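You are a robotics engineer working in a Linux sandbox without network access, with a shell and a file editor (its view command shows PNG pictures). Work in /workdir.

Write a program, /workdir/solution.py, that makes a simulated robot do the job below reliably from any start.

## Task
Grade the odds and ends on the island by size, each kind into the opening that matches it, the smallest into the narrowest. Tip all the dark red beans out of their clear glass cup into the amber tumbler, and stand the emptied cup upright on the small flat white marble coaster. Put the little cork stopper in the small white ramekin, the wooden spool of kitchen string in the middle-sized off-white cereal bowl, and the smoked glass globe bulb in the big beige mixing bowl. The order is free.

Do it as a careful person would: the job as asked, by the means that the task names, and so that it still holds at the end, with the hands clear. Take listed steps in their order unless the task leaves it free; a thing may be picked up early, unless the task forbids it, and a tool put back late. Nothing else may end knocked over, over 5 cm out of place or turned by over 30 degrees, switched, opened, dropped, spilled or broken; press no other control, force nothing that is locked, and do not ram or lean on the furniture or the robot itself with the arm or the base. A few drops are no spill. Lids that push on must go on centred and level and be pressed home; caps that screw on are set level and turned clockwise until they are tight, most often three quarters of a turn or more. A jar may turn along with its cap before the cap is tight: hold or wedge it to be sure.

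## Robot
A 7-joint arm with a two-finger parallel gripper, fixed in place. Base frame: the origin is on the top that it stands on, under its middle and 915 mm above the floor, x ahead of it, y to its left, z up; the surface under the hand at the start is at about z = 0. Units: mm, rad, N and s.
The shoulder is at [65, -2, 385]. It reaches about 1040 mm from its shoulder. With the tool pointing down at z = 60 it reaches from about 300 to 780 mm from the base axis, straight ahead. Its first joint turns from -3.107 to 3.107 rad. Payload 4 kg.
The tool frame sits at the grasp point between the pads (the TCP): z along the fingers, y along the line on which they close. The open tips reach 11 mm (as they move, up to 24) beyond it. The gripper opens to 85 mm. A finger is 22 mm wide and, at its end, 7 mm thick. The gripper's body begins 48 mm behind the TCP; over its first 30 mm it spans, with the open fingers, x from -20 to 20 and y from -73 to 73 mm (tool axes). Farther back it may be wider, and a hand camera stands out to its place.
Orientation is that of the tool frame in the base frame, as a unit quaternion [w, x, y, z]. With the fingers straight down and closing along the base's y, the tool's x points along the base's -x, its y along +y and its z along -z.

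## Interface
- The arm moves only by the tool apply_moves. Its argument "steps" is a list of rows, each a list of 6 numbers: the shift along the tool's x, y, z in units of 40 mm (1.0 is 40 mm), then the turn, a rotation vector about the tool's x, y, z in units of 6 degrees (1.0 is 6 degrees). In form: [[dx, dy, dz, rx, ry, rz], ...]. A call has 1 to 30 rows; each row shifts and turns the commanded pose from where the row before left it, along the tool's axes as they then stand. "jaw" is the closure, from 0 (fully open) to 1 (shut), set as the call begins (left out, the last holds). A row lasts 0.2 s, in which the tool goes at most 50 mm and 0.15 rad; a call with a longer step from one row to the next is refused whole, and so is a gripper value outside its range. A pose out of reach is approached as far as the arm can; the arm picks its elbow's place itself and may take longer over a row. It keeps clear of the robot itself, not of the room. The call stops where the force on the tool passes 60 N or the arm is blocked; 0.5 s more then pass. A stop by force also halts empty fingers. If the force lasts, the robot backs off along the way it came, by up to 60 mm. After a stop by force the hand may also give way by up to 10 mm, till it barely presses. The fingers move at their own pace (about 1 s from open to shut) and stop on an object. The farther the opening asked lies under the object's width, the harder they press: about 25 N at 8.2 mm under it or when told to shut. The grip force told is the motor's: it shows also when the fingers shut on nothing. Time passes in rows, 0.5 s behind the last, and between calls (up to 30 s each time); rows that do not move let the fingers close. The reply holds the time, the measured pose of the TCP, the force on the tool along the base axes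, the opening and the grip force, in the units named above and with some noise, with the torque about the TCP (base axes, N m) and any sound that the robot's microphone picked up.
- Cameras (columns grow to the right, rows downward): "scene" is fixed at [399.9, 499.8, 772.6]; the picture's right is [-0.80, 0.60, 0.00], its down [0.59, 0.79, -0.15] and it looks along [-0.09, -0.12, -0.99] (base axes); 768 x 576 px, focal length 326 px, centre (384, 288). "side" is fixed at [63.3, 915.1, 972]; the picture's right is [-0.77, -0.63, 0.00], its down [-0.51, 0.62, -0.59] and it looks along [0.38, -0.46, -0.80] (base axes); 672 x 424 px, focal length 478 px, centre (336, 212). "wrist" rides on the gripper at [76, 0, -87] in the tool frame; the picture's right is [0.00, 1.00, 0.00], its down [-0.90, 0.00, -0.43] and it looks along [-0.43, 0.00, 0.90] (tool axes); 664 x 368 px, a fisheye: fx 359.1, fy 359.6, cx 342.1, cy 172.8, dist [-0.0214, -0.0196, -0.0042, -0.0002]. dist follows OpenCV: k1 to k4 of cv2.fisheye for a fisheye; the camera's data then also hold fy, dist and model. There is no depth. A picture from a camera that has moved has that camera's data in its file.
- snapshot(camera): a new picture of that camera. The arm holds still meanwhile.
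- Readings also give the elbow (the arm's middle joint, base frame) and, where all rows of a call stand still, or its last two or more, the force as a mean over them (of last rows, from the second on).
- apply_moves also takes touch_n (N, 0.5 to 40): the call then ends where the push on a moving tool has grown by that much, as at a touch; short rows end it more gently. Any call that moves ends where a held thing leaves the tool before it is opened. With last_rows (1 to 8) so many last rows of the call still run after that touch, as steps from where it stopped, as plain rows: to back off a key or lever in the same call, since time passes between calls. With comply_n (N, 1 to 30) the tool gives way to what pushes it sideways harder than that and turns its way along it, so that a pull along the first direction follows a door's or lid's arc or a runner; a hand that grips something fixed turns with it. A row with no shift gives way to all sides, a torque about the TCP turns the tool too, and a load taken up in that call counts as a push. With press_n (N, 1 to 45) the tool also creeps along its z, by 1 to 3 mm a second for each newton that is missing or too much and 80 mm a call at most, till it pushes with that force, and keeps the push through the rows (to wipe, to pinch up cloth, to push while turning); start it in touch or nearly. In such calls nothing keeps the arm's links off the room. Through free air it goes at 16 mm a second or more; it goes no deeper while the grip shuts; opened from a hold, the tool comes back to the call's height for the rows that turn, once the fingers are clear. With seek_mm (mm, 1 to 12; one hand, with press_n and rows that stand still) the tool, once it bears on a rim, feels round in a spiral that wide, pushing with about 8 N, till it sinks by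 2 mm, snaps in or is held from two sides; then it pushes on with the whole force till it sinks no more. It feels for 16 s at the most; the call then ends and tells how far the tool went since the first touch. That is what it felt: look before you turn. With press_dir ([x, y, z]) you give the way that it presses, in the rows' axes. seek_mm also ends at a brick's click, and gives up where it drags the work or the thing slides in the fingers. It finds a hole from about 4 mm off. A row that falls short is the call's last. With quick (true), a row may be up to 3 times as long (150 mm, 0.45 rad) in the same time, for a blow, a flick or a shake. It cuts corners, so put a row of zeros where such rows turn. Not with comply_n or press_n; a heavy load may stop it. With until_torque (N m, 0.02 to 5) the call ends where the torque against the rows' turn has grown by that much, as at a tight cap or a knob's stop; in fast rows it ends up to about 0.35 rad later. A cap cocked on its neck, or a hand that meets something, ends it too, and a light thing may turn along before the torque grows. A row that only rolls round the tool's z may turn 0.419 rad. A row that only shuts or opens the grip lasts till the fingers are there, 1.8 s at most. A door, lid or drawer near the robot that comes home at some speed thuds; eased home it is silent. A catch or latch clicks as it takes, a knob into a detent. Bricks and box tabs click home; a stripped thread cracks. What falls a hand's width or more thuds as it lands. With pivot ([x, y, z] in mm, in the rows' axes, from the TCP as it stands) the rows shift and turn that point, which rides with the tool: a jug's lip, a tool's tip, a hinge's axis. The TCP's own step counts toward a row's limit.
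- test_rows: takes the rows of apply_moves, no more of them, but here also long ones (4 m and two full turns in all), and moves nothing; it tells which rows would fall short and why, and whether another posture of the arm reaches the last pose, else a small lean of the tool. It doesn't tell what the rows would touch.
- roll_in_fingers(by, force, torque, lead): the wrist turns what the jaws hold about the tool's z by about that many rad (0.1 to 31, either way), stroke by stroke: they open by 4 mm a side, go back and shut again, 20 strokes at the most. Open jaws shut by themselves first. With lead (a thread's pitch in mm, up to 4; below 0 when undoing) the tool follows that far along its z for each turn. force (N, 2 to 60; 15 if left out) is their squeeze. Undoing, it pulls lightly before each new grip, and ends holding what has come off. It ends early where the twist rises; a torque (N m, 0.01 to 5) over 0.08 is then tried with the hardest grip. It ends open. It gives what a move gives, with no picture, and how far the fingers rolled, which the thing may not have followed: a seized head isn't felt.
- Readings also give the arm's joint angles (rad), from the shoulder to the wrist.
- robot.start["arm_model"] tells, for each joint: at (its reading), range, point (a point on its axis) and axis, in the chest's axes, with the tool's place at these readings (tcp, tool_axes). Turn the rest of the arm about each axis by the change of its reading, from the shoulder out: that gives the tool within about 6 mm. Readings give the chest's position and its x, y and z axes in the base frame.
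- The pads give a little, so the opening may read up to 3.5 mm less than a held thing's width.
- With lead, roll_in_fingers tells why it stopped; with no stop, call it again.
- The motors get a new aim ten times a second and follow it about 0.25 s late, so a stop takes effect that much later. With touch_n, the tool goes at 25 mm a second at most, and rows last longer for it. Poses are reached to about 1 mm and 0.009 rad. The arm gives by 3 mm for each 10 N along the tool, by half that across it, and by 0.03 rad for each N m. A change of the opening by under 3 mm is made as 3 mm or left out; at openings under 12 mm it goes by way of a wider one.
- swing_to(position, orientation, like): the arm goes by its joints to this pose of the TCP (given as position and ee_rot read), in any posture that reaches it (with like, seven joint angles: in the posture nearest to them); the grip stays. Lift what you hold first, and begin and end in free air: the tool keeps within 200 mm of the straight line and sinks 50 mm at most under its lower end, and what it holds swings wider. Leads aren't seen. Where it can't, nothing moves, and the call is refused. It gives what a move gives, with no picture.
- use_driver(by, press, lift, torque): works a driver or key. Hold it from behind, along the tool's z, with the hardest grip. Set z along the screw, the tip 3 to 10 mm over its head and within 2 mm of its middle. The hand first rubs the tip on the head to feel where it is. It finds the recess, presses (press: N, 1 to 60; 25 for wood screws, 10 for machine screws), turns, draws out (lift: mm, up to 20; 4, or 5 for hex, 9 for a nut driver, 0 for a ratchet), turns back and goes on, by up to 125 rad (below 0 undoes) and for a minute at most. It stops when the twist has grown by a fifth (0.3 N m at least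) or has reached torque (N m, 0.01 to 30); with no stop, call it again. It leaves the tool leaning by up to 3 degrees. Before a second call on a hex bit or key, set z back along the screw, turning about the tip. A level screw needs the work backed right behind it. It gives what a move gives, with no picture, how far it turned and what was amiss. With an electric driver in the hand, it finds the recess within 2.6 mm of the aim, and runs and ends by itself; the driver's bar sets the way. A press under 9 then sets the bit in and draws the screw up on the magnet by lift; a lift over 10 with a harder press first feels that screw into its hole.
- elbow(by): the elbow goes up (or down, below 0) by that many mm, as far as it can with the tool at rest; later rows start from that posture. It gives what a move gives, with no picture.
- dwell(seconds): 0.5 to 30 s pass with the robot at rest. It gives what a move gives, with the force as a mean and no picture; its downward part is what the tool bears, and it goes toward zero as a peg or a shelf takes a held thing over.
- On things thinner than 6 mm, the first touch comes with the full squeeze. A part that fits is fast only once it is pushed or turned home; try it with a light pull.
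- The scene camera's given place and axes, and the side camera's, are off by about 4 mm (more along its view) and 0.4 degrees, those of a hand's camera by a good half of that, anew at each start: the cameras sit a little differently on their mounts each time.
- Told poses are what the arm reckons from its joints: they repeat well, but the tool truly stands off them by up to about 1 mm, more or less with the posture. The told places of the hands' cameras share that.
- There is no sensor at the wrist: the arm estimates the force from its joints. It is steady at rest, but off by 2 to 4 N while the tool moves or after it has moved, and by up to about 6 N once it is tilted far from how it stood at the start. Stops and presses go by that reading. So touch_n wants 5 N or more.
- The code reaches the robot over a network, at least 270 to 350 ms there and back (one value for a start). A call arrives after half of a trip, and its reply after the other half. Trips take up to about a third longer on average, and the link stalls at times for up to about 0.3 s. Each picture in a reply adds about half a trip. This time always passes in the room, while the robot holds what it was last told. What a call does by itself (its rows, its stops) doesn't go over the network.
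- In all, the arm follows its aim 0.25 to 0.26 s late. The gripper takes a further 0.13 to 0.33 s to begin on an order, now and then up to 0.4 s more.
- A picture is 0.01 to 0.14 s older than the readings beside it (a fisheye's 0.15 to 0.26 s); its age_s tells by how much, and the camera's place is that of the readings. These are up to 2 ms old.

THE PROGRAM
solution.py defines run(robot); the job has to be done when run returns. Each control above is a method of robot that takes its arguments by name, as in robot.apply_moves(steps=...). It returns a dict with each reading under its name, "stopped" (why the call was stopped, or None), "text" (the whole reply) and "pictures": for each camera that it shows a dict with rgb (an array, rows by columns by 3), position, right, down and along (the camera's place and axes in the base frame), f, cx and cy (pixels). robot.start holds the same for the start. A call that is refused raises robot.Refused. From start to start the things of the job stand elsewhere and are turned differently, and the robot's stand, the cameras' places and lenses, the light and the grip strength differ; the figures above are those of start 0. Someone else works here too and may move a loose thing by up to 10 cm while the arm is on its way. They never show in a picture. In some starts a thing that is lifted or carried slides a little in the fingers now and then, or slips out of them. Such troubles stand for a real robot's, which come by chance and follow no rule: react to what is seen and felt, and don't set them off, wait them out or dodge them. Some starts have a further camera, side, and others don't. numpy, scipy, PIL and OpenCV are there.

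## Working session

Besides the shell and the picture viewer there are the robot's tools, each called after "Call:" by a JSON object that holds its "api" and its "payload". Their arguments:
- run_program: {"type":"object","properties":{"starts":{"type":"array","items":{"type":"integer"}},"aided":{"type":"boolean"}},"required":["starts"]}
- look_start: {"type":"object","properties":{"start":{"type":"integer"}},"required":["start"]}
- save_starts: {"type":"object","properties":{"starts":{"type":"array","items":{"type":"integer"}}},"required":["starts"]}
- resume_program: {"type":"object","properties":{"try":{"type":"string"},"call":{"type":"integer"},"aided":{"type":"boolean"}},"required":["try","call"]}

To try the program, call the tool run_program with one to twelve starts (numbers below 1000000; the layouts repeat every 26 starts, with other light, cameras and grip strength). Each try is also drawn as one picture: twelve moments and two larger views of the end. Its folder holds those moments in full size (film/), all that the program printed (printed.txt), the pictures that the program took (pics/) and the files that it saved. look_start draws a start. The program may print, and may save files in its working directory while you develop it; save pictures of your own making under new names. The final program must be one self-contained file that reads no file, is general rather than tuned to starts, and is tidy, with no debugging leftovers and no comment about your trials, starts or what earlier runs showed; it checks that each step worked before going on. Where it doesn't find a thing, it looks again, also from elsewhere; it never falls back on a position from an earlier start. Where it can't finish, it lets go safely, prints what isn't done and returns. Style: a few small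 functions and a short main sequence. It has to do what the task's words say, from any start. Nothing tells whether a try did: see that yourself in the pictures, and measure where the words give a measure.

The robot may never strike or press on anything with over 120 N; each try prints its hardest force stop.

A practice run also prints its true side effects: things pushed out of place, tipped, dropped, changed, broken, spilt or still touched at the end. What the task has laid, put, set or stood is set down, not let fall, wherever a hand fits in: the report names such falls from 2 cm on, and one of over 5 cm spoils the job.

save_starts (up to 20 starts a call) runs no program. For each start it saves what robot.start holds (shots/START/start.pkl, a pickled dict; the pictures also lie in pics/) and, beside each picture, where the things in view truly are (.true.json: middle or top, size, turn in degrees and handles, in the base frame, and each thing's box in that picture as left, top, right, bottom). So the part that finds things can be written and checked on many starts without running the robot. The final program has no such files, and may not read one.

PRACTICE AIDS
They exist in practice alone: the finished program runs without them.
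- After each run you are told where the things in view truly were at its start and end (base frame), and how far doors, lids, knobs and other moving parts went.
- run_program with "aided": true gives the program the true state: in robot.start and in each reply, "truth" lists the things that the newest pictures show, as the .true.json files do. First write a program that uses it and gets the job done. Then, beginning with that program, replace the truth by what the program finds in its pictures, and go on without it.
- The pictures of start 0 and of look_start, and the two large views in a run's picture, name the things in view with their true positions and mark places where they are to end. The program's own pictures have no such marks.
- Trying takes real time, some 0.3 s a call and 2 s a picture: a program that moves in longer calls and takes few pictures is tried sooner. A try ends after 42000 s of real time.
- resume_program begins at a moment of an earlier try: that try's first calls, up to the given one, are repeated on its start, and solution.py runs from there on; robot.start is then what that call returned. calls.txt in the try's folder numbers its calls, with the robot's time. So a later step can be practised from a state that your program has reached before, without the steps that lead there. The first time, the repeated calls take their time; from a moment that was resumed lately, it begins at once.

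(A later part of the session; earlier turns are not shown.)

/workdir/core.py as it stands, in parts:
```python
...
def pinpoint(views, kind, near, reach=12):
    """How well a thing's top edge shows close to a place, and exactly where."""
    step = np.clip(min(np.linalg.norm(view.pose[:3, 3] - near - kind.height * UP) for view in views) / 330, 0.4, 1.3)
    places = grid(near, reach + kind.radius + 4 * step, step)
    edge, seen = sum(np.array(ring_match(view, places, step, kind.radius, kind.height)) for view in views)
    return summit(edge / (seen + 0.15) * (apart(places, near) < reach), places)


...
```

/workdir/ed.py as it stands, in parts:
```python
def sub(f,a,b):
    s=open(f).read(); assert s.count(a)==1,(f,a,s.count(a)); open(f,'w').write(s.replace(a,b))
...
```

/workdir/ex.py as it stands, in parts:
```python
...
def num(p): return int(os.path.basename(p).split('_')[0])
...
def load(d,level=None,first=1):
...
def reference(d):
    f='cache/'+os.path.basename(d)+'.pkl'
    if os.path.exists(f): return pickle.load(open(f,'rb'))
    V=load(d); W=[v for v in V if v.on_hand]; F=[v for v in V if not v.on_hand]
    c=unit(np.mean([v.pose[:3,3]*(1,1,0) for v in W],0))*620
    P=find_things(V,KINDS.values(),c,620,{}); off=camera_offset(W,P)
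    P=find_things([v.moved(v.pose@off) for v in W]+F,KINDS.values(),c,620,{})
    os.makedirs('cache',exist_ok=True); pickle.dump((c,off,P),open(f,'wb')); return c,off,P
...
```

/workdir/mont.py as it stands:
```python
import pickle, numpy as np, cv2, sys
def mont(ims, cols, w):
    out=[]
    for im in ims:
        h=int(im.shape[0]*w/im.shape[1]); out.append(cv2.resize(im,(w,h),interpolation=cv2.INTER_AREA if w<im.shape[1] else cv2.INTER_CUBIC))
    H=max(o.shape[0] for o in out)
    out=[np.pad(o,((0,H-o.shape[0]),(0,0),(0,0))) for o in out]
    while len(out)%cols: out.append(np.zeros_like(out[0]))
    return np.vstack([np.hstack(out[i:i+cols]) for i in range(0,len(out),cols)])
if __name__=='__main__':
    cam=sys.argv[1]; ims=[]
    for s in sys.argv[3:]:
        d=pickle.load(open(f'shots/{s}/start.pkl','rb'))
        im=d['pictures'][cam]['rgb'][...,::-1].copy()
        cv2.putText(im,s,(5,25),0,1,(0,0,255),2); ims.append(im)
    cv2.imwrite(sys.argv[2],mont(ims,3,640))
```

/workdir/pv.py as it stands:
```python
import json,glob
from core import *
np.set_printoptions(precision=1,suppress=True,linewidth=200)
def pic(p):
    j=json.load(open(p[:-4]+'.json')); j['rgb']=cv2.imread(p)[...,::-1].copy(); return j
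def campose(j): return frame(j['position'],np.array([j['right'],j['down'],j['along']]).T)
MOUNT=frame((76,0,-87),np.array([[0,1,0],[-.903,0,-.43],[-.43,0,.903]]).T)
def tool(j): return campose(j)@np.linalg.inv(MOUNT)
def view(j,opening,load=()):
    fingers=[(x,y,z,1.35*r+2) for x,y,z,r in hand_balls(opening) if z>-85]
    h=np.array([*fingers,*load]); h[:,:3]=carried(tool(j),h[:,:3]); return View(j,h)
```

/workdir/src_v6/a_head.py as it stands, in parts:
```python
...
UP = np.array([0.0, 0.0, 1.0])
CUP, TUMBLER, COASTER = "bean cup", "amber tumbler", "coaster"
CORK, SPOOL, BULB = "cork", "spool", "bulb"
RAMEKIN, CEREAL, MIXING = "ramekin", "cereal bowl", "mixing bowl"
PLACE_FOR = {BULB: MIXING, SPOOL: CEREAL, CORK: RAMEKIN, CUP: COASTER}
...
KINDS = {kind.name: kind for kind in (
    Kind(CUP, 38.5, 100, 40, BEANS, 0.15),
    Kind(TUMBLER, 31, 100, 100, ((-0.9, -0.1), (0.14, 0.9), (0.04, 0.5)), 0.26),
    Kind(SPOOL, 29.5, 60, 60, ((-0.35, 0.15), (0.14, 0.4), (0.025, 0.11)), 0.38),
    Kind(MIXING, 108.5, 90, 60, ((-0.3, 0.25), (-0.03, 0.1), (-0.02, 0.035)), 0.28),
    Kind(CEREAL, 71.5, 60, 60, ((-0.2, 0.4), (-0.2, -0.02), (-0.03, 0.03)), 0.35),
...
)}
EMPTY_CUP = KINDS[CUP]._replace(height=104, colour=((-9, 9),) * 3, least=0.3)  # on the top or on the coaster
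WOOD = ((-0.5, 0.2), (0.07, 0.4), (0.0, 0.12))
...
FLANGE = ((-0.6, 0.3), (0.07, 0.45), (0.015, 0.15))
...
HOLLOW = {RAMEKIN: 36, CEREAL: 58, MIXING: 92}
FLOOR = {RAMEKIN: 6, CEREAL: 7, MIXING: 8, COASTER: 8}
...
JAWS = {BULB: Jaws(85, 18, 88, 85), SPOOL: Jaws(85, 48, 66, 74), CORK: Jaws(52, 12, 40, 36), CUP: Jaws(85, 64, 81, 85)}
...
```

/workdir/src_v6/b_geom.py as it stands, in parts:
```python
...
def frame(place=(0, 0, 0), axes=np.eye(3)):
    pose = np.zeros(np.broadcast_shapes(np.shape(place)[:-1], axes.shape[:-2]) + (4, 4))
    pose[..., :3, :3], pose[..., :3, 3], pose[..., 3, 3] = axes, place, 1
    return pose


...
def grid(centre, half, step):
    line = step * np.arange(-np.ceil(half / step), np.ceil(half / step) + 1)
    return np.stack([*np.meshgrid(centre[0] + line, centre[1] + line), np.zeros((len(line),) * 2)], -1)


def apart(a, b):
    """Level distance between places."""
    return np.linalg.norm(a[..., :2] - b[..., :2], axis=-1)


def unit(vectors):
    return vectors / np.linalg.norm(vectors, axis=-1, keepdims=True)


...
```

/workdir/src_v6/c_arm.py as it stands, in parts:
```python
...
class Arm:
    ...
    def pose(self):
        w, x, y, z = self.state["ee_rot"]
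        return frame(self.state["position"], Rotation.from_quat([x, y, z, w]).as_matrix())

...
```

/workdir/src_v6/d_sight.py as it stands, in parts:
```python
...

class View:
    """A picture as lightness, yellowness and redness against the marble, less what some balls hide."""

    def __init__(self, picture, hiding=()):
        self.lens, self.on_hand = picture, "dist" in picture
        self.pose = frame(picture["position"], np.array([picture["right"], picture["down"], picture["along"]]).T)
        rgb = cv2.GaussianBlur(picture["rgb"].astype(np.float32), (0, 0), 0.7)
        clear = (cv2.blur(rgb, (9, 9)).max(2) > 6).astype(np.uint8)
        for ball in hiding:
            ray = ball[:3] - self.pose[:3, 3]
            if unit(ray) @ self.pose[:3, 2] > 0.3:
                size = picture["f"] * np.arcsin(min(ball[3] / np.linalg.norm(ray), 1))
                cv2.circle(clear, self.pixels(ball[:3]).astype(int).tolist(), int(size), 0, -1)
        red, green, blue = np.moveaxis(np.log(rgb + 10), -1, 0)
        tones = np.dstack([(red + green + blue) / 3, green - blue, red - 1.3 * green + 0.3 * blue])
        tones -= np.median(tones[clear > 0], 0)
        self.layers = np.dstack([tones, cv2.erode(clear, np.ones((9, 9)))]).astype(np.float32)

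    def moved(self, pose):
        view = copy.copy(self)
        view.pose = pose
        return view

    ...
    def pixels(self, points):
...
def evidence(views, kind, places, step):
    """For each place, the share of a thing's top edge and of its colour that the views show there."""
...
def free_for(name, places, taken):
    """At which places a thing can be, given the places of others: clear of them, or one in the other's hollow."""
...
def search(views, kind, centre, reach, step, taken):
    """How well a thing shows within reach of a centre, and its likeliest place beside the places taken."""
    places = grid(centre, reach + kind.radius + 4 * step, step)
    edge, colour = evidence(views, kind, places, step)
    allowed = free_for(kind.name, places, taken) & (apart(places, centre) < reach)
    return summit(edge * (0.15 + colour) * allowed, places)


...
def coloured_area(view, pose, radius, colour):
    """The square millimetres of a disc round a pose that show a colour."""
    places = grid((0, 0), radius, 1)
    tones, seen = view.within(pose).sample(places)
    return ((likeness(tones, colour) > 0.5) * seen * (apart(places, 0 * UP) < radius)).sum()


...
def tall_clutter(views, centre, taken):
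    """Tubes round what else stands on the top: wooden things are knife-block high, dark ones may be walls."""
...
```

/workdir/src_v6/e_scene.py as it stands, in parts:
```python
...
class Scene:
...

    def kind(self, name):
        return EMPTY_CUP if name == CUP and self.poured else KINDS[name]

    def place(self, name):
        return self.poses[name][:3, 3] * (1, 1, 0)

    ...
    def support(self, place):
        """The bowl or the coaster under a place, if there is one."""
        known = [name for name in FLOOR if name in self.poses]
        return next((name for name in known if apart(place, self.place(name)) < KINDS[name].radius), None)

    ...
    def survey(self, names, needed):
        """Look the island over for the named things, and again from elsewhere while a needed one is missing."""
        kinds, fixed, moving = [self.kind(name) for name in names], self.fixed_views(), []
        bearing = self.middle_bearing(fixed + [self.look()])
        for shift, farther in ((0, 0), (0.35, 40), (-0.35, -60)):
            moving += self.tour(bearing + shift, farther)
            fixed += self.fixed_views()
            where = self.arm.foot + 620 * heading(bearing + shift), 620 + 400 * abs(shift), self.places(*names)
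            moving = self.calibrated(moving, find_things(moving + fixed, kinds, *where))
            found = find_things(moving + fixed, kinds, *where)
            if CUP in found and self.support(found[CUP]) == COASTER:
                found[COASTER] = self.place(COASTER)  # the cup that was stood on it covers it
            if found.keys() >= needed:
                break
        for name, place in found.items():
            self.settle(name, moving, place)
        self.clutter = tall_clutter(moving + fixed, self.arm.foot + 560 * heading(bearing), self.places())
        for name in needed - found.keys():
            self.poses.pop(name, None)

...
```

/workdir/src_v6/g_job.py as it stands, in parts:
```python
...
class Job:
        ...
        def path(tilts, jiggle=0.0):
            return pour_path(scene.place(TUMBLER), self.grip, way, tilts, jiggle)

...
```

```bash
cd /workdir && cat > stray.py <<'E'
import glob,cv2,numpy as np,sys,os
from mont import mont
def dots(im):
    L=np.log(im.astype(np.float32)+10); b,g,r=L[...,0],L[...,1],L[...,2]
    bg=np.log(cv2.medianBlur(im,11).astype(np.float32)+10)
    dark=bg[...,1]-g; red=(r-g)-(bg[...,2]-bg[...,1])
    n,lab,st,c=cv2.connectedComponentsWithStats(np.uint8(dark>0.25))
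    out=[]
    for i in range(1,n):
        m=lab==i
        if st[i,4]>30 or max(st[i,2:4])>7 or dark[m].max()<0.4 or red[m].max()<0.12: continue
        x,y=c[i].astype(int)
        if min(x,y)<8 or x>im.shape[1]-9 or y>im.shape[0]-9: continue
        ring=[g[y+int(round(5*np.sin(a))),x+int(round(5*np.cos(a)))] for a in np.arange(16)*np.pi/8]
        if np.ptp(ring)<0.35: out.append((x,y))
    return out
C=[]
for b in sys.argv[1:]:
  for d in sorted(glob.glob(f'runs/{b}_start*')):
    f=sorted(glob.glob(d+'/film/*.png')); a=cv2.imread(f[0]); z=cv2.imread(f[-1])
    old=dots(a); new=[p for p in dots(z) if all(abs(p[0]-q[0])+abs(p[1]-q[1])>3 for q in old)]
    if new: print(d,new)
    for x,y in new:
        zz=cv2.copyMakeBorder(z,40,40,40,40,0); c=cv2.resize(zz[y:y+80,x:x+80],(240,240)); cv2.putText(c,d.split('start')[1],(2,20),0,.7,(0,0,255),2); C.append(c)
if C: cv2.imwrite('v/a.png',mont(C,6,240))
E
python stray.py 037 038 039 042 046
```

```text
runs/037_start1014 [(np.int64(485), np.int64(174))]
runs/037_start1016 [(np.int64(255), np.int64(191))]
runs/037_start1017 [(np.int64(500), np.int64(157)), (np.int64(305), np.int64(171))]
runs/037_start1021 [(np.int64(158), np.int64(186)), (np.int64(320), np.int64(279))]
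runs/037_start1023 [(np.int64(448), np.int64(228))]
runs/037_start1025 [(np.int64(349), np.int64(248))]
runs/038_start1026 [(np.int64(305), np.int64(199))]
runs/038_start1030 [(np.int64(364), np.int64(117)), (np.int64(227), np.int64(226))]
runs/038_start1031 [(np.int64(502), np.int64(22)), (np.int64(438), np.int64(69)), (np.int64(374), np.int64(88))]
runs/038_start1036 [(np.int64(268), np.int64(170))]
runs/038_start1037 [(np.int64(309), np.int64(171))]
runs/039_start1039 [(np.int64(448), np.int64(130)), (np.int64(306), np.int64(284))]
runs/039_start107295 [(np.int64(287), np.int64(197))]
runs/039_start96030 [(np.int64(397), np.int64(93)), (np.int64(189), np.int64(259))]
runs/042_start523361 [(np.int64(412), np.int64(15))]
runs/046_start278899 [(np.int64(221), np.int64(250))]
runs/046_start380257 [(np.int64(352), np.int64(281))]
runs/046_start613349 [(np.int64(253), np.int64(263))]
runs/046_start734442 [(np.int64(553), np.int64(207))]
runs/046_start835074 [(np.int64(473), np.int64(23))]
runs/046_start845808 [(np.int64(253), np.int64(175))]
```

View /workdir/v/a.png

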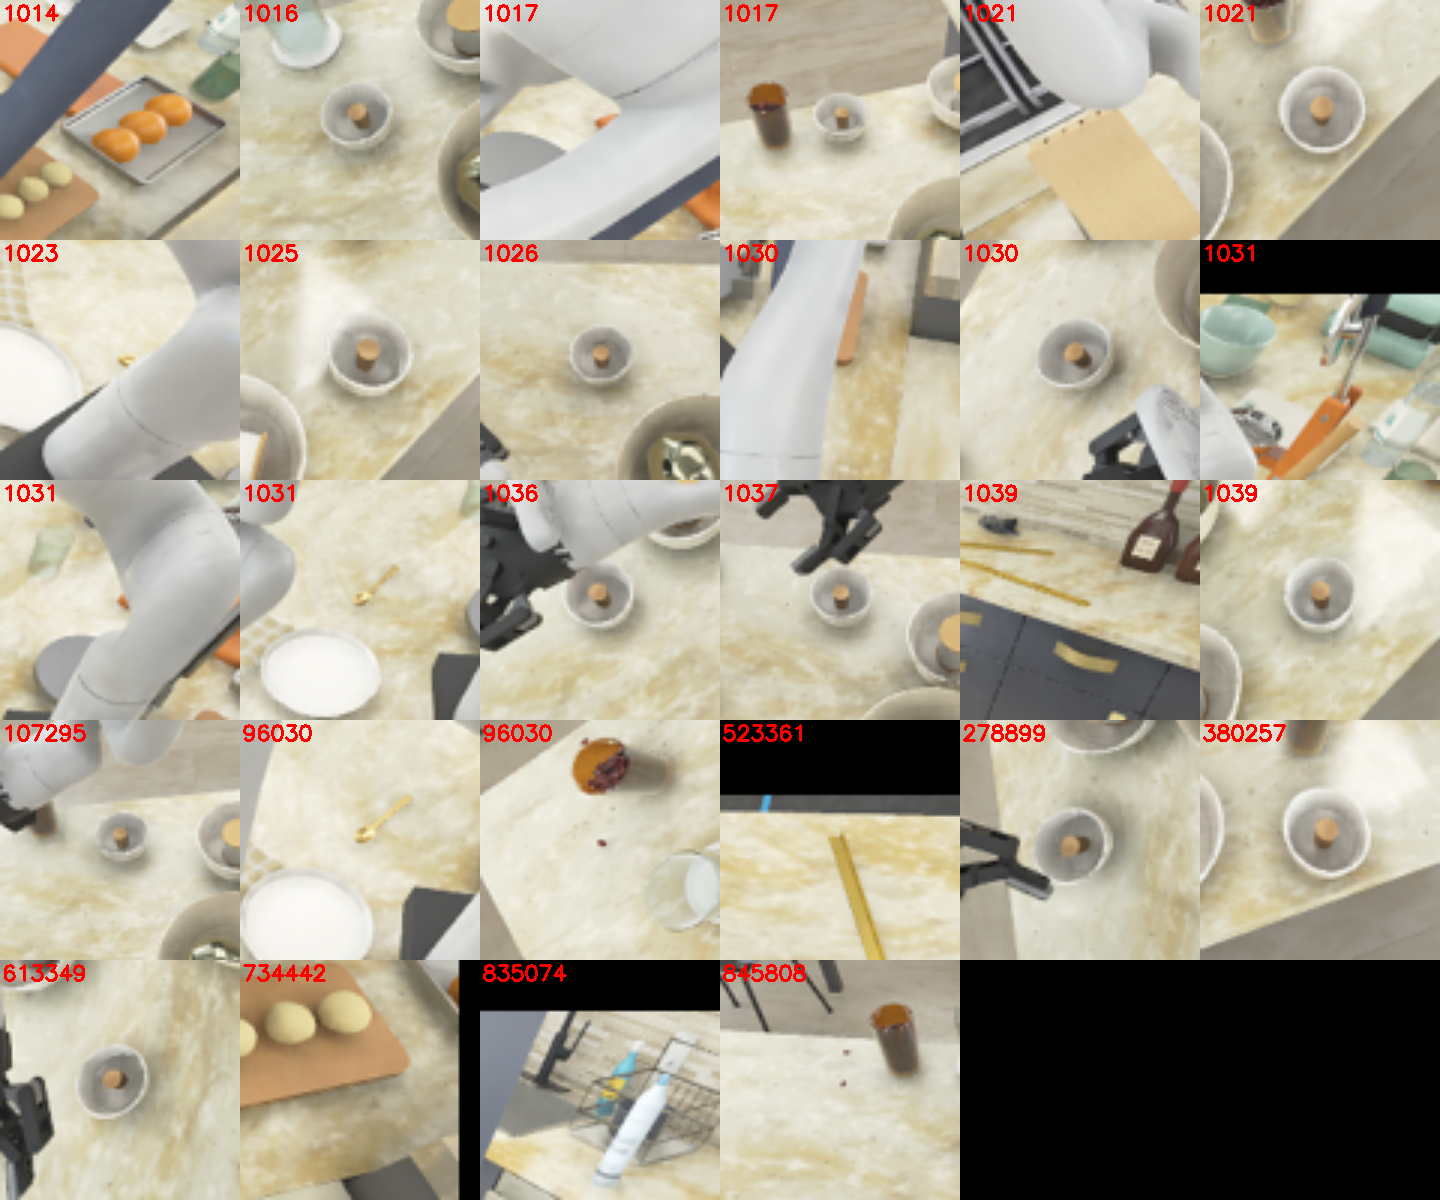

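```bash
cd /workdir && cat ed.py && cat > e40.py <<'E'
from ed import *
sub('src/d_sight.py','''        red, green, blue = np.moveaxis(np.log(rgb + 10), -1, 0)
        tones = np.dstack([(red + green + blue) / 3, green - blue, red - 1.3 * green + 0.3 * blue])
        tones -= np.median(tones[clear > 0], 0)
        self.layers = np.dstack([tones, cv2.erode(clear, np.ones((9, 9)))]).astype(np.float32)
''','''        washed_out = cv2.erode(np.uint8(rgb.min(2) > 248), np.ones((15, 15)))
        seen = cv2.erode(clear * (1 - washed_out), np.ones((9, 9)))
        self.layers = np.dstack([tones_against(rgb, clear > 0), seen]).astype(np.float32)
''')
sub('src/d_sight.py','''class View:
    """A picture as lightness, yellowness and redness against the marble, less what some balls hide."""
''','''def tones_against(rgb, ground):
    """Lightness, yellowness and redness against those of some pixels. Where red is cut off, it is guessed."""
    red, green, blue = np.moveaxis(np.log(rgb + 10), -1, 0)
    light, yellow, reddish = (red + green + blue) / 3, green - blue, red - 1.3 * green + 0.3 * blue
    whole = rgb.max(2) <= max(251, np.percentile(rgb[ground].max(1), 2))
    yellow -= np.median(yellow[ground & whole])
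    reddish = np.where(whole, reddish - np.median(reddish[ground & whole]), 0.28 * np.maximum(yellow, 0))
    return np.dstack([light - np.median(light[ground]), yellow, reddish])


class View:
    """A picture as tones against the marble, less what some balls hide and what glare washes out."""
''')
sub('src/e_scene.py','''            if CUP in found and self.support(found[CUP]) == COASTER:
                found[COASTER] = self.place(COASTER)  # the cup that was stood on it covers it
''','''            for name, target in PLACE_FOR.items():
                if name in found and self.support(found[name]) == target:
                    found[target] = self.place(target)  # the thing covers it
''')
E
python e40.py; python build.py; cat > ex4.py <<'E'
from ex import *
import re
# later surveys: are things found inside their bowls?
def later(d):
    ps=sorted(glob.glob(d+'/pics/*.png'),key=num); k=''.join(os.path.basename(p).split('_')[1][0] for p in ps)
    return [num(ps[m.start()]) for m in re.finditer('s{1,2}w{8,}',k)][1:]
for d in sorted(glob.glob('runs/03[789]_start*')+glob.glob('runs/04[26]_start*'))[int(sys.argv[1])::2]:
    L=later(d)
    if not L or L[-1]<110: continue
    c,off,P=reference(d)
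    V=[v.moved(v.pose@off) if v.on_hand else v for v in load(d,None,L[-1])]
    s=''
    for n,t in list(PLACE_FOR.items())[:3]:
        a,p=search(V,KINDS[n],P[t],40,3,{}); b,q=search(V,KINDS[t],P[t],15,3,{})
        s+=f' {n} {a/KINDS[n].least:.2f} in {b/KINDS[t].least:.2f};'
    print(d,L[-1],s,flush=True)
E
python ex4.py 0 > A.txt & python ex4.py 1 > B.txt; wait; cat A.txt B.txt
```

```text
def sub(f,a,b):
    s=open(f).read(); assert s.count(a)==1,(f,a,s.count(a)); open(f,'w').write(s.replace(a,b))
def between(f,a,b,new):
    s=open(f).read(); i=s.index(a); j=s.index(b,i) if b else len(s); open(f,'w').write(s[:i]+new+s[j:])
runs/037_start1020 171  bulb 1.23 in 0.83; spool 1.09 in 0.29; cork 1.13 in 0.69;
runs/039_start1038 127  bulb 1.57 in 0.87; spool 0.40 in 0.41; cork 1.11 in 0.55;
runs/039_start63771 126  bulb 1.52 in 0.93; spool 0.97 in 0.29; cork 0.61 in 1.08;
runs/039_start85548 163  bulb 0.94 in 0.74; spool 0.72 in 0.42; cork 0.46 in 1.15;
runs/042_start301457 117  bulb 2.32 in 1.46; spool 1.68 in 0.58; cork 0.13 in 1.98;
runs/042_start634722 111  bulb 2.59 in 1.17; spool 1.69 in 0.70; cork 0.12 in 1.97;
runs/042_start856544 742  bulb 0.28 in 2.08; spool 0.24 in 1.02; cork 2.07 in 1.01;
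runs/046_start167532 177  bulb 1.72 in 0.72; spool 2.24 in 0.67; cork 2.14 in 1.06;
runs/046_start380257 863  bulb 2.35 in 1.38; spool 2.28 in 0.85; cork 1.38 in 1.19;
runs/046_start845808 118  bulb 2.82 in 1.55; spool 1.79 in 0.70; cork 0.16 in 1.96;
runs/037_start1025 181  bulb 1.40 in 1.10; spool 0.29 in 0.86; cork 0.17 in 1.62;
runs/039_start58219 805  bulb 2.11 in 1.32; spool 2.05 in 0.70; cork 2.20 in 1.24;
runs/039_start96030 156  bulb 1.49 in 1.13; spool 0.59 in 0.85; cork 0.77 in 1.32;
runs/042_start390992 117  bulb 2.16 in 1.16; spool 2.19 in 0.70; cork 0.15 in 2.02;
runs/042_start967905 225  bulb 3.17 in 1.71; spool 0.11 in 1.65; cork 0.14 in 2.09;
runs/046_start278899 115  bulb 3.05 in 1.43; spool 2.23 in 0.70; cork 0.16 in 2.01;
```

```bash
cd /workdir && cat > ex5.py <<'E'
from ex import *
T=[('042_start301457',117),('042_start634722',111),('046_start167532',177),('046_start380257',863),('046_start845808',118),('039_start58219',805),('042_start390992',117),('046_start278899',115),('042_start856544',742),('042_start967905',225)]
for d,first in T[int(sys.argv[1])::2]:
    d='runs/'+d; c,off,P=reference(d)
    V=[v.moved(v.pose@off) if v.on_hand else v for v in load(d,None,first)]
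    for anyc in (0,1):
        s='';taken={}
        for n in (MIXING,CEREAL,RAMEKIN,COASTER):
            k=KINDS[n]._replace(colour=((-9,9),)*3) if anyc else KINDS[n]
            places=grid(c,620+k.radius+12,3); e,col=evidence(V,k,places,3)
            sc=e*(0.15+col)*free_for(n,places,taken)*(apart(places,c)<620); near=apart(places,P[n])<12; far=apart(places,P[n])>25
            f=sc*far; i=np.unravel_index(f.argmax(),f.shape)
            s+=f' {n[:4]} {(sc*near).max()/k.least:.2f}/{f[i]/k.least:.2f} (off {apart(places[i],P[n]):.0f})'; taken[n]=P[n]
        print(d[5:],len(V),anyc,s,flush=True)
E
python ex5.py 0 > A.txt & python ex5.py 1 > B.txt; wait; cat A.txt B.txt
```

```text
042_start301457 16 0  mixi 1.46/0.71 (off 26) cere 0.58/0.57 (off 297) rame 1.95/0.86 (off 374) coas 2.31/0.60 (off 728)
042_start301457 16 1  mixi 2.45/1.20 (off 26) cere 2.07/1.05 (off 26) rame 2.12/0.98 (off 374) coas 2.33/1.03 (off 177)
046_start167532 16 0  mixi 0.73/0.49 (off 25) cere 0.67/1.04 (off 309) rame 1.06/1.01 (off 301) coas 2.25/0.63 (off 888)
046_start167532 16 1  mixi 2.05/1.24 (off 25) cere 2.40/1.33 (off 25) rame 2.14/1.12 (off 301) coas 2.32/1.00 (off 437)
046_start845808 16 0  mixi 1.55/0.79 (off 26) cere 0.70/0.73 (off 342) rame 1.95/1.03 (off 137) coas 2.13/0.68 (off 567)
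046_start845808 16 1  mixi 2.53/1.23 (off 25) cere 2.09/1.12 (off 25) rame 2.06/1.17 (off 137) coas 2.23/1.00 (off 386)
042_start390992 16 0  mixi 1.17/0.68 (off 25) cere 0.69/0.82 (off 256) rame 2.01/0.87 (off 26) coas 2.22/0.71 (off 734)
042_start390992 16 1  mixi 2.61/1.45 (off 26) cere 2.28/1.13 (off 26) rame 2.10/1.08 (off 189) coas 2.22/1.16 (off 327)
042_start856544 16 0  mixi 2.08/1.08 (off 27) cere 1.02/0.70 (off 287) rame 1.01/0.81 (off 421) coas 2.18/0.58 (off 903)
042_start856544 16 1  mixi 2.37/1.24 (off 27) cere 2.24/1.35 (off 26) rame 2.16/1.63 (off 480) coas 2.23/1.04 (off 415)
042_start634722 16 0  mixi 1.17/0.63 (off 26) cere 0.71/0.67 (off 255) rame 1.96/0.69 (off 343) coas 2.33/0.63 (off 782)
042_start634722 16 1  mixi 2.38/1.21 (off 25) cere 2.26/1.25 (off 26) rame 2.10/1.02 (off 426) coas 2.33/0.99 (off 230)
046_start380257 13 0  mixi 1.37/0.83 (off 26) cere 0.84/0.95 (off 289) rame 1.19/0.76 (off 439) coas 0.98/0.76 (off 712)
046_start380257 13 1  mixi 2.73/1.57 (off 26) cere 2.24/1.15 (off 25) rame 2.06/1.08 (off 281) coas 1.90/0.85 (off 615)
039_start58219 13 0  mixi 1.32/0.65 (off 27) cere 0.70/0.72 (off 195) rame 1.24/0.61 (off 393) coas 1.44/0.79 (off 746)
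039_start58219 13 1  mixi 2.33/1.05 (off 28) cere 2.16/1.09 (off 25) rame 2.20/0.91 (off 125) coas 1.91/0.82 (off 343)
046_start278899 16 0  mixi 1.44/0.85 (off 25) cere 0.70/0.76 (off 280) rame 2.00/0.80 (off 26) coas 2.25/0.67 (off 688)
046_start278899 16 1  mixi 2.62/1.39 (off 26) cere 2.24/1.14 (off 26) rame 2.10/1.09 (off 213) coas 2.27/1.02 (off 162)
042_start967905 16 0  mixi 1.71/0.86 (off 25) cere 1.62/0.90 (off 25) rame 2.05/0.82 (off 429) coas 2.37/0.61 (off 813)
042_start967905 16 1  mixi 2.70/1.48 (off 27) cere 1.94/1.10 (off 25) rame 2.15/1.14 (off 548) coas 2.38/1.18 (off 114)
```

```bash
cd /workdir && cat > e41.py <<'E'
from ed import *
sub('src/a_head.py','''EMPTY_CUP = KINDS[CUP]._replace(height=104, colour=((-9, 9),) * 3, least=0.3)''','''ANY_COLOUR = ((-9, 9),) * 3
EMPTY_CUP = KINDS[CUP]._replace(height=104, colour=ANY_COLOUR, least=0.3)''')
sub('src/e_scene.py','''    def kind(self, name):
''','''    def kind(self, name):
        if name in self.filled and name in HOLLOW:
            return KINDS[name]._replace(colour=ANY_COLOUR)
''')
E
python e41.py; python build.py; cat > ex6.py <<'E'
from ex import *
import re
# check_placed pictures: area with the present colours and with a wider one, also for the empty bowl (view before the set-down is not usable)
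TAN=((-0.9,0.3),(0.05,0.6),(0.02,0.3))
R={SPOOL:[],CORK:[],BULB:[]}
for d in sorted(glob.glob('runs/04[26]_start*')+glob.glob('runs/039_start*'))[int(sys.argv[1])::2]:
    c,off,P=reference(d); m=np.median(cv2.imread(d+'/pics/000_wrist.png')[:200].mean(2))
    ps=sorted(glob.glob(d+'/pics/*wrist.png'),key=num)[14:60]; s=''
    for n in R:
        t=PLACE_FOR[n]; k=KINDS[n]; best=None; low=False
        for p in ps:
            j=json.load(open(p[:-4]+'.json')); T=tool(j); tip=(T@frame((0,0,125)))[:3,3]
            nxt=[os.path.exists(f'{d}/pics/{num(p)+i:03d}_scene.png') for i in (1,)]
            if apart(tip,P[t])<25 and tip[2]<70: best=p
            elif best: break
        if not best: continue
        a=[]
        for lv in (None,262):
            j=pic(best)
            if lv: j['rgb']=np.clip(j['rgb']*(lv/m),0,255).astype(np.uint8)
            v=view(j,JAWS[n].release); v=v.moved(v.pose@off)
            for col in ([FLANGE if n==SPOOL else k.colour,TAN] if n!=BULB else [k.colour]):
                a.append(coloured_area(v,frame(P[t]+(FLOOR[t]+k.level)*UP),HOLLOW[t],col)/(0.25*k.radius**2))
        s+=f' {n}@{num(best)} {np.array(a)}'
    print(d[5:],int(m),s,flush=True)
E
python ex6.py 0 > A.txt & python ex6.py 1 > B.txt; wait; cat A.txt B.txt
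```

```text
039_start1038 239  spool@86 [13.3 13.9 13.5 13.9] cork@105 [10.1 14.7 12.  15.2] bulb@66 [9. 9.]
039_start107295 187  spool@85 [13.7 14.5 13.7 14. ] cork@105 [14.1 15.  11.7 15. ] bulb@66 [9.1 9.5]
039_start218884 204  spool@87 [13.8 14.3 13.8 14.1] cork@106 [14.2 14.9 10.3 14.7] bulb@66 [8.2 9.1]
039_start47003 200  spool@87 [13.6 14.1 13.4 13.9] cork@106 [13.6 14.6 11.2 14.8] bulb@67 [8.3 9.2]
039_start63771 204  spool@86 [13.6 14.2 13.4 13.9] cork@146 [13.  14.8 10.9 14.9] bulb@66 [7.6 8.8]
039_start85548 189  spool@123 [13.4 13.5 13.  12.9] cork@182 [16.7 21.1  7.5 28.1] bulb@64 [10.1  8.2]
042_start178266 188  spool@100 [13.3 13.6 13.1 13. ] cork@128 [13.9 17.4 13.4 19.4] bulb@72 [ 9.9 11. ]
042_start301457 202  spool@99 [13.5 13.6 13.1 13.1] cork@172 [14.2 15.  12.8 15.1] bulb@72 [ 9.4 10. ]
042_start401355 241  spool@99 [13.2 13.4 13.4 13.5] cork@164 [14.2 14.7 11.6 14.6] bulb@71 [10.4 10.8]
042_start512718 201  spool@100 [13.8 14.2 13.6 13.9] cork@128 [14.1 15.1 11.3 14.9] bulb@72 [8.4 9.2]
042_start634722 204  spool@99 [13.2 13.3 12.8 12.7] cork@166 [16.6 20.6 17.  21.3] bulb@71 [8.2 9.6]
042_start856544 178 
046_start167532 169  spool@145 [13.7 14.3 13.9 14.1] cork@172 [14.1 15.1 12.8 19.6] bulb@70 [10.  10.3]
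046_start380257 245  spool@100 [12.4 12.3 12.7 12.7] bulb@69 [10.2  9.5]
046_start502988 226  spool@101 [13.  13.  12.5 12.4] cork@132 [13.7 14.8  9.2 14.3] bulb@72 [8.7 9.9]
046_start623079 212  spool@100 [13.7 14.1 13.5 13.8] cork@127 [13.7 14.6  7.7 14. ] bulb@72 [8.2 8.5]
046_start734442 194  spool@100 [13.  13.  12.7 12.8] cork@128 [13.9 14.9 12.  14.7] bulb@72 [8.3 9.2]
046_start845808 183  spool@100 [13.6 14.2 13.5 13.7] cork@173 [14.9 21.  16.9 21.9] bulb@72 [8.3 8.3]
039_start1039 223  spool@121 [13.3 14.1 13.1 13.7] cork@140 [13.8 14.6  9.8 14.4] bulb@62 [ 9.6 11. ]
039_start20417 172  spool@86 [13.3 13.4 13.1 13.2] cork@106 [14.1 14.8 13.3 14.9] bulb@66 [ 9.8 10.9]
039_start31552 217  spool@86 [13.5 14.1 13.4 13.9] cork@105 [14.2 14.9 13.2 15.1] bulb@64 [11.  11.6]
039_start58219 165  spool@86 [13.7 14.  13.4 13.5] cork@105 [14.2 17.5 13.4 19. ] bulb@66 [9.5 9.6]
039_start74106 197  spool@81 [19.7 20.3 20.1 20.4] cork@122 [14.  14.7 11.1 14.6] bulb@64 [10.3 10.7]
039_start96030 216  spool@175 [13.7 14.  13.3 13.6] cork@195 [14.1 14.8  9.1 14.5] bulb@120 [7.8 9. ]
042_start289631 183  spool@99 [13.4 13.6 13.3 13.2] cork@127 [15.1 16.5  8.4 37. ] bulb@70 [ 9.4 10. ]
042_start390992 212  spool@102 [13.6 14.2 13.6 14.1] cork@172 [14.1 15.1 12.9 15.5] bulb@73 [8.6 9.6]
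042_start412908 202  spool@100 [13.6 14.1 13.6 13.7] cork@128 [13.7 17.4  9.8 17.3] bulb@72 [10.1 10.1]
042_start523361 203  spool@102 [13.2 13.3 12.9 12.9] cork@129 [14.  14.8 12.8 15.4] bulb@72 [8.9 9.8]
042_start745183 213  spool@103 [13.2 13.4 13.1 13.2] cork@130 [13.9 17.2 13.8 17. ] bulb@73 [ 9.7 10.4]
042_start967905 205  bulb@71 [10.4 11.1]
046_start278899 190  spool@101 [13.1 13.3 13.  13.2] cork@170 [13.9 16.7 11.7 16.7] bulb@73 [ 9.1 10.9]
046_start491626 204  spool@101 [13.2 13.3 13.  13.1] cork@132 [14.2 15.1  8.6 14.4] bulb@72 [ 8.1 10.2]
046_start613349 197  spool@143 [13.7 14.1 13.7 14.1] cork@169 [13.9 14.8 11.5 14.8] bulb@72 [ 8.6 10.1]
046_start724713 194  spool@100 [13.7 14.1 13.8 13.9] cork@128 [13.8 15.1  8.9 14.4] bulb@72 [8.5 8.4]
046_start835074 198  spool@150 [13.3 13.4 13.  12.9] cork@176 [14.1 14.9  8.8 14.8] bulb@71 [10. 11.]
046_start956170 196  spool@101 [13.  13.2 13.  12.9] cork@128 [13.9 14.9 12.3 14.9] bulb@72 [7.7 8.9]
```

```bash
cd /workdir && cat > ex7.py <<'E'
from ex import *
T=[('046_start380257',None),('042_start401355',None),('039_start1038',None),('038_start1036',None)]+[(d,l) for d in ('046_start167532','046_start613349','046_start734442','046_start835074','046_start845808','046_start278899') for l in (None,None,262,245)][1:]
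for d,lv in list(dict.fromkeys(T))[int(sys.argv[1])::2]:
    d='runs/'+d; c,off,P=reference(d)
    V=[v.moved(v.pose@off) if v.on_hand else v for v in load(d,lv)]
    t=np.array(tall_clutter(V,unit(c)*560,P)).reshape(-1,5)
    w=t[t[:,4]==190]; dist=np.array([min(apart(x,P[n])-KINDS[n].radius for n in P if n!=MIXING) for x in w])
    print(d[5:],lv,len(w),(t[:,4]==450).sum(),'near things',(dist<130).sum(),w[dist<130][:4,:2].tolist(),flush=True)
E
python ex7.py 0 > A.txt & python ex7.py 1 > B.txt; wait; cat A.txt B.txt | sort | cut -c1-200; cat devsol.py
```

```text
038_start1036 None 23 58 near things 0 []
039_start1038 None 13 107 near things 0 []
042_start401355 None 22 102 near things 0 []
046_start167532 245 32 183 near things 0 []
046_start167532 262 33 180 near things 0 []
046_start167532 None 30 199 near things 0 []
046_start278899 245 25 120 near things 0 []
046_start278899 262 25 120 near things 0 []
046_start278899 None 25 120 near things 0 []
046_start380257 None 24 127 near things 0 []
046_start613349 245 23 123 near things 10 [[106.14944390616694, 345.810078311347], [136.14944390616694, 345.810078311347], [76.14944390616694, 375.810078311347], [106.14944390616694, 375.810078311347]
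046_start613349 262 21 135 near things 8 [[106.14944390616694, 345.810078311347], [136.14944390616694, 345.810078311347], [76.14944390616694, 375.810078311347], [106.14944390616694, 375.810078311347]]
046_start613349 None 21 103 near things 8 [[106.14944390616694, 345.810078311347], [136.14944390616694, 345.810078311347], [76.14944390616694, 375.810078311347], [106.14944390616694, 375.810078311347]
046_start734442 245 17 147 near things 0 []
046_start734442 262 18 132 near things 0 []
046_start734442 None 17 153 near things 0 []
046_start835074 245 22 114 near things 0 []
046_start835074 262 22 131 near things 0 []
046_start835074 None 22 115 near things 0 []
046_start845808 245 16 213 near things 0 []
046_start845808 262 16 223 near things 0 []
046_start845808 None 16 217 near things 0 []
import sys
sys.path.insert(0,'/workdir')
from dev import run
```

```bash
cd /workdir && cat > glare.py <<'E'
import sys
sys.path.insert(0,'/workdir')
import numpy as np, core
class Bright:
    def __init__(s,r):
        s.r=r; s.g=265/np.median(r.start['pictures']['wrist']['rgb'][:200].mean(2))
    def __getattr__(s,k): return getattr(s.r,k)
    def snapshot(s,camera):
        r=s.r.snapshot(camera=camera)
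        if camera=='wrist':
            p=r['pictures']['wrist']; p['rgb']=np.clip(p['rgb']*s.g,0,255).astype(np.uint8)
        return r
def run(robot): core.run(Bright(robot))
E
cp glare.py solution.py
```

```text
(no output)
```

Call:
{"api": "run_program", "payload": {"starts": [380257,167532,734442,613349,1036,1021]}}

```text
start 380257: the program ran to its end; ended at 393 s after 177 calls; force stops 0; side effects: none; picture: runs/047_start380257/film.png
truly, at the start (base frame, mm): bean cup middle [885.0, -100.0, 50.0], turned -180.0 degrees; amber tumbler middle [582.0, -336.0, 50.0], turned 84.0 degrees; marble coaster middle [793.0, -265.0, 4.0], turned 106.0 degrees; cork stopper middle [653.0, -209.0, 17.0], turned -79.0 degrees; ramekin middle [556.0, -465.0, 20.0], turned 140.0 degrees; kitchen string spool middle [820.0, 59.0, 30.0], turned 5.0 degrees; cereal bowl middle [381.0, -427.0, 30.0], turned 161.0 degrees; smoked globe bulb middle [630.0, 133.0, 44.0], turned -76.0 degrees; mixing bowl middle [337.0, -190.0, 45.0], turned -92.0 degrees
truly, at the end (base frame, mm): bean cup middle [793.0, -266.0, 58.0], turned 168.0 degrees; amber tumbler middle [582.0, -336.0, 50.0], turned 84.0 degrees; marble coaster middle [793.0, -265.0, 4.0], turned 106.0 degrees; cork stopper middle [557.0, -465.0, 24.0], turned -104.0 degrees; ramekin middle [556.0, -465.0, 20.0], turned 140.0 degrees; kitchen string spool middle [381.0, -427.0, 37.0], turned -52.0 degrees; cereal bowl middle [381.0, -427.0, 30.0], turned 161.0 degrees; smoked globe bulb middle [328.0, -183.0, 51.0], turned -158.0 degrees; mixing bowl middle [337.0, -190.0, 45.0], turned -92.0 degrees
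truly, parts that move: baking cabinet right drawer slides from 0 (shut) to 460 (open) mm: 0 at the start, 0 to 0 on the way, 0 at the end
spool: the cereal bowl is not where it was
bean cup: a move was cut short (the arm fell short)

start 167532: the program ran to its end; ended at 1122 s after 520 calls; force stops 0; side effects: none; picture: runs/047_start167532/film.png
truly, at the start (base frame, mm): bean cup middle [728.0, 18.0, 50.0], turned -18.0 degrees; amber tumbler middle [435.0, -289.0, 50.0], turned 13.0 degrees; marble coaster middle [868.0, -384.0, 4.0], turned 113.0 degrees; cork stopper middle [501.0, -230.0, 17.0], turned -92.0 degrees; ramekin middle [533.0, -416.0, 20.0], turned -107.0 degrees; kitchen string spool middle [434.0, 66.0, 30.0], turned 94.0 degrees; cereal bowl middle [313.0, -397.0, 30.0], turned 85.0 degrees; smoked globe bulb middle [560.0, 157.0, 44.0], turned -79.0 degrees; mixing bowl middle [339.0, -111.0, 45.0], turned -89.0 degrees
truly, at the end (base frame, mm): bean cup middle [866.0, -389.0, 58.0], turned -75.0 degrees; amber tumbler middle [435.0, -289.0, 50.0], turned 13.0 degrees; marble coaster middle [868.0, -384.0, 4.0], turned 113.0 degrees; cork stopper middle [533.0, -418.0, 24.0], turned -47.0 degrees; ramekin middle [533.0, -416.0, 20.0], turned -107.0 degrees; kitchen string spool middle [311.0, -400.0, 37.0], turned 9.0 degrees; cereal bowl middle [313.0, -397.0, 30.0], turned 85.0 degrees; smoked globe bulb middle [328.0, -108.0, 51.0], turned -154.0 degrees; mixing bowl middle [339.0, -111.0, 45.0], turned -89.0 degrees
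truly, parts that move: baking cabinet right drawer slides from 0 (shut) to 460 (open) mm: 0 at the start, 0 to 0 on the way, 0 at the end
spool: the spool is not to be seen
spool: the cereal bowl is not where it was
bean cup: the coaster is not where it was
bean cup: the coaster is not to be seen
bean cup: the coaster is not to be seen
bean cup: the coaster is not to be seen
bean cup: the coaster is not to be seen
bean cup: the cup stands over the coaster's edge
bean cup: the bean cup is not where it was
bean cup: the coaster is not where it was
bean cup: the coaster is not to be seen
bean cup: the coaster is not to be seen
not done: the bean cup is not in its place (coaster)

start 734442: the program ran to its end; ended at 385 s after 190 calls; force stops 0; side effects: none; picture: runs/047_start734442/film.png
truly, at the start (base frame, mm): bean cup middle [654.0, 470.0, 50.0], turned -77.0 degrees; amber tumbler middle [758.0, 384.0, 50.0], turned 140.0 degrees; marble coaster middle [825.0, 491.0, 4.0], turned 48.0 degrees; cork stopper middle [370.0, 491.0, 17.0], turned 84.0 degrees; ramekin middle [649.0, 135.0, 20.0], turned -54.0 degrees; kitchen string spool middle [558.0, 619.0, 30.0], turned 76.0 degrees; cereal bowl middle [496.0, 49.0, 30.0], turned 164.0 degrees; smoked globe bulb middle [322.0, 616.0, 44.0], turned -39.0 degrees; mixing bowl middle [341.0, 247.0, 45.0], turned 37.0 degrees; slotted wooden block middle [96.0, 346.0, 85.0], turned -49.0 degrees
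truly, at the end (base frame, mm): bean cup middle [827.0, 491.0, 58.0], turned -92.0 degrees; amber tumbler middle [758.0, 384.0, 50.0], turned 140.0 degrees; marble coaster middle [825.0, 491.0, 4.0], turned 48.0 degrees; cork stopper middle [649.0, 134.0, 24.0], turned 40.0 degrees; ramekin middle [649.0, 135.0, 20.0], turned -54.0 degrees; kitchen string spool middle [496.0, 49.0, 37.0], turned 80.0 degrees; cereal bowl middle [496.0, 49.0, 30.0], turned 164.0 degrees; smoked globe bulb middle [354.0, 243.0, 51.0], turned 43.0 degrees; mixing bowl middle [341.0, 247.0, 45.0], turned 37.0 degrees
spool: the cereal bowl is not where it was
bean cup: the coaster is not where it was

start 613349: the program ran to its end; ended at 569 s after 289 calls; force stops 0; side effects: none; picture: runs/047_start613349/film.png
truly, at the start (base frame, mm): bean cup middle [424.0, 700.0, 50.0], turned 20.0 degrees; amber tumbler middle [727.0, 373.0, 50.0], turned -76.0 degrees; marble coaster middle [784.0, 622.0, 4.0], turned -141.0 degrees; cork stopper middle [526.0, 597.0, 17.0], turned 40.0 degrees; ramekin middle [566.0, 427.0, 20.0], turned 38.0 degrees; kitchen string spool middle [173.0, 482.0, 30.0], turned 180.0 degrees; cereal bowl middle [562.0, 190.0, 30.0], turned 44.0 degrees; smoked globe bulb middle [222.0, 689.0, 44.0], turned -30.0 degrees; mixing bowl middle [277.0, 346.0, 45.0], turned -40.0 degrees; slotted wooden block middle [43.0, 385.0, 85.0], turned -40.0 degrees
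truly, at the end (base frame, mm): bean cup middle [781.0, 620.0, 58.0], turned -32.0 degrees; amber tumbler middle [727.0, 373.0, 50.0], turned -76.0 degrees; marble coaster middle [784.0, 622.0, 4.0], turned -141.0 degrees; cork stopper middle [566.0, 426.0, 24.0], turned 17.0 degrees; ramekin middle [566.0, 427.0, 20.0], turned 38.0 degrees; kitchen string spool middle [563.0, 190.0, 37.0], turned 103.0 degrees; cereal bowl middle [562.0, 190.0, 30.0], turned 44.0 degrees; smoked globe bulb middle [284.0, 355.0, 51.0], turned 106.0 degrees; mixing bowl middle [277.0, 346.0, 45.0], turned -40.0 degrees
bean cup: the coaster is not where it was
bean cup: the coaster is not to be seen
bean cup: the coaster is not to be seen
bean cup: the coaster is not to be seen
bean cup: the coaster is not to be seen
bean cup: the bean cup is not where it was

start 1036: the program ran to its end; ended at 403 s after 197 calls; force stops 0; side effects: none; picture: runs/047_start1036/film.png
truly, at the start (base frame, mm): bean cup middle [662.0, 709.0, 50.0], turned 140.0 degrees; amber tumbler middle [825.0, 523.0, 50.0], turned 51.0 degrees; marble coaster middle [909.0, 403.0, 4.0], turned 5.0 degrees; cork stopper middle [642.0, 530.0, 17.0], turned 114.0 degrees; ramekin middle [625.0, 222.0, 20.0], turned 4.0 degrees; kitchen string spool middle [435.0, 524.0, 30.0], turned 178.0 degrees; cereal bowl middle [539.0, 78.0, 30.0], turned 141.0 degrees; smoked globe bulb middle [355.0, 649.0, 44.0], turned -38.0 degrees; mixing bowl middle [329.0, 210.0, 45.0], turned -122.0 degrees; slotted wooden block middle [136.0, 373.0, 85.0], turned -48.0 degrees
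truly, at the end (base frame, mm): bean cup middle [906.0, 404.0, 58.0], turned 115.0 degrees; amber tumbler middle [825.0, 523.0, 50.0], turned 51.0 degrees; marble coaster middle [909.0, 403.0, 4.0], turned 5.0 degrees; cork stopper middle [626.0, 221.0, 24.0], turned 91.0 degrees; ramekin middle [625.0, 222.0, 20.0], turned 4.0 degrees; kitchen string spool middle [541.0, 77.0, 37.0], turned 138.0 degrees; cereal bowl middle [539.0, 78.0, 30.0], turned 141.0 degrees; smoked globe bulb middle [321.0, 200.0, 51.0], turned -66.0 degrees; mixing bowl middle [329.0, 210.0, 45.0], turned -122.0 degrees
truly, parts that move: baking cabinet right drawer slides from 0 (shut) to 460 (open) mm: 0 at the start, 0 to 0 on the way, 0 at the end
spool: the spool is not where it was

start 1021: the program ran to its end; ended at 351 s after 159 calls; force stops 0; side effects: none; picture: runs/047_start1021/film.png
truly, at the start (base frame, mm): bean cup middle [885.0, -100.0, 50.0], turned -180.0 degrees; amber tumbler middle [582.0, -336.0, 50.0], turned 84.0 degrees; marble coaster middle [793.0, -265.0, 4.0], turned 106.0 degrees; cork stopper middle [653.0, -209.0, 17.0], turned -79.0 degrees; ramekin middle [556.0, -465.0, 20.0], turned 140.0 degrees; kitchen string spool middle [820.0, 59.0, 30.0], turned 5.0 degrees; cereal bowl middle [381.0, -427.0, 30.0], turned 161.0 degrees; smoked globe bulb middle [630.0, 133.0, 44.0], turned -76.0 degrees; mixing bowl middle [337.0, -190.0, 45.0], turned -92.0 degrees
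truly, at the end (base frame, mm): bean cup middle [795.0, -265.0, 58.0], turned 171.0 degrees; amber tumbler middle [582.0, -336.0, 50.0], turned 84.0 degrees; marble coaster middle [793.0, -265.0, 4.0], turned 106.0 degrees; cork stopper middle [557.0, -465.0, 24.0], turned -104.0 degrees; ramekin middle [556.0, -465.0, 20.0], turned 140.0 degrees; kitchen string spool middle [383.0, -429.0, 37.0], turned -52.0 degrees; cereal bowl middle [381.0, -427.0, 30.0], turned 161.0 degrees; smoked globe bulb middle [324.0, -188.0, 51.0], turned -137.0 degrees; mixing bowl middle [337.0, -190.0, 45.0], turned -92.0 degrees
truly, parts that move: baking cabinet right drawer slides from 0 (shut) to 460 (open) mm: 0 at the start, 0 to 0 on the way, 0 at the end
```

```bash
cd /workdir && cp core.py solution.py && python - <<'E'
from ex import *
from mont import mont
import re
ims=[]
for d in ('runs/047_start167532','runs/047_start613349','runs/047_start734442'):
    c,off,P=reference(d.replace('047','046'))
    g=265/np.median(cv2.imread(d+'/pics/000_wrist.png')[:200].mean(2))
    ps=sorted(glob.glob(d+'/pics/*wrist.png'),key=num); k=0
    for i,p in enumerate(ps):
        j=json.load(open(p[:-4]+'.json')); T=tool(j)
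        if apart(T[:3,3],P[COASTER])<20 and T[2,3]<200: break
    for p in ps[i:i+4]:
        j=pic(p); j['rgb']=np.clip(j['rgb']*g,0,255).astype(np.uint8); v=view(j,75); v=v.moved(v.pose@off)
        s,q=pinpoint([v],KINDS[COASTER],P[COASTER],14); print(p,round(s,2),q-P[COASTER])
        im=j['rgb'][...,::-1].copy(); cv2.putText(im,p[14:-10],(5,25),0,.7,(0,0,255),2); ims.append(im)
cv2.imwrite('v/a.png',mont(ims,4,480))
E
```

```text
runs/047_start167532/pics/313_wrist.png 0.38 [-0.3  0.1  0. ]
runs/047_start167532/pics/318_wrist.png 0.59 [0.6 0.4 0. ]
runs/047_start167532/pics/320_wrist.png 0.62 [-0.6  0.7  0. ]
runs/047_start167532/pics/322_wrist.png 0.52 [-0.9 -0.3  0. ]
runs/047_start613349/pics/171_wrist.png 0.29 [ 1.2 -0.2  0. ]
runs/047_start613349/pics/175_wrist.png 0.69 [2.3 0.8 0. ]
runs/047_start613349/pics/177_wrist.png 0.71 [1.7 0.3 0. ]
runs/047_start613349/pics/179_wrist.png 0.5 [2.1 0.9 0. ]
runs/047_start734442/pics/184_wrist.png 0.62 [ 0.3 -1.   0. ]
runs/047_start734442/pics/188_wrist.png 0.44 [ 0.6 -1.6  0. ]
runs/047_start734442/pics/193_wrist.png 0.69 [-0.8 -0.3  0. ]
runs/047_start734442/pics/195_wrist.png 0.78 [ 0.4 -0.6  0. ]
```

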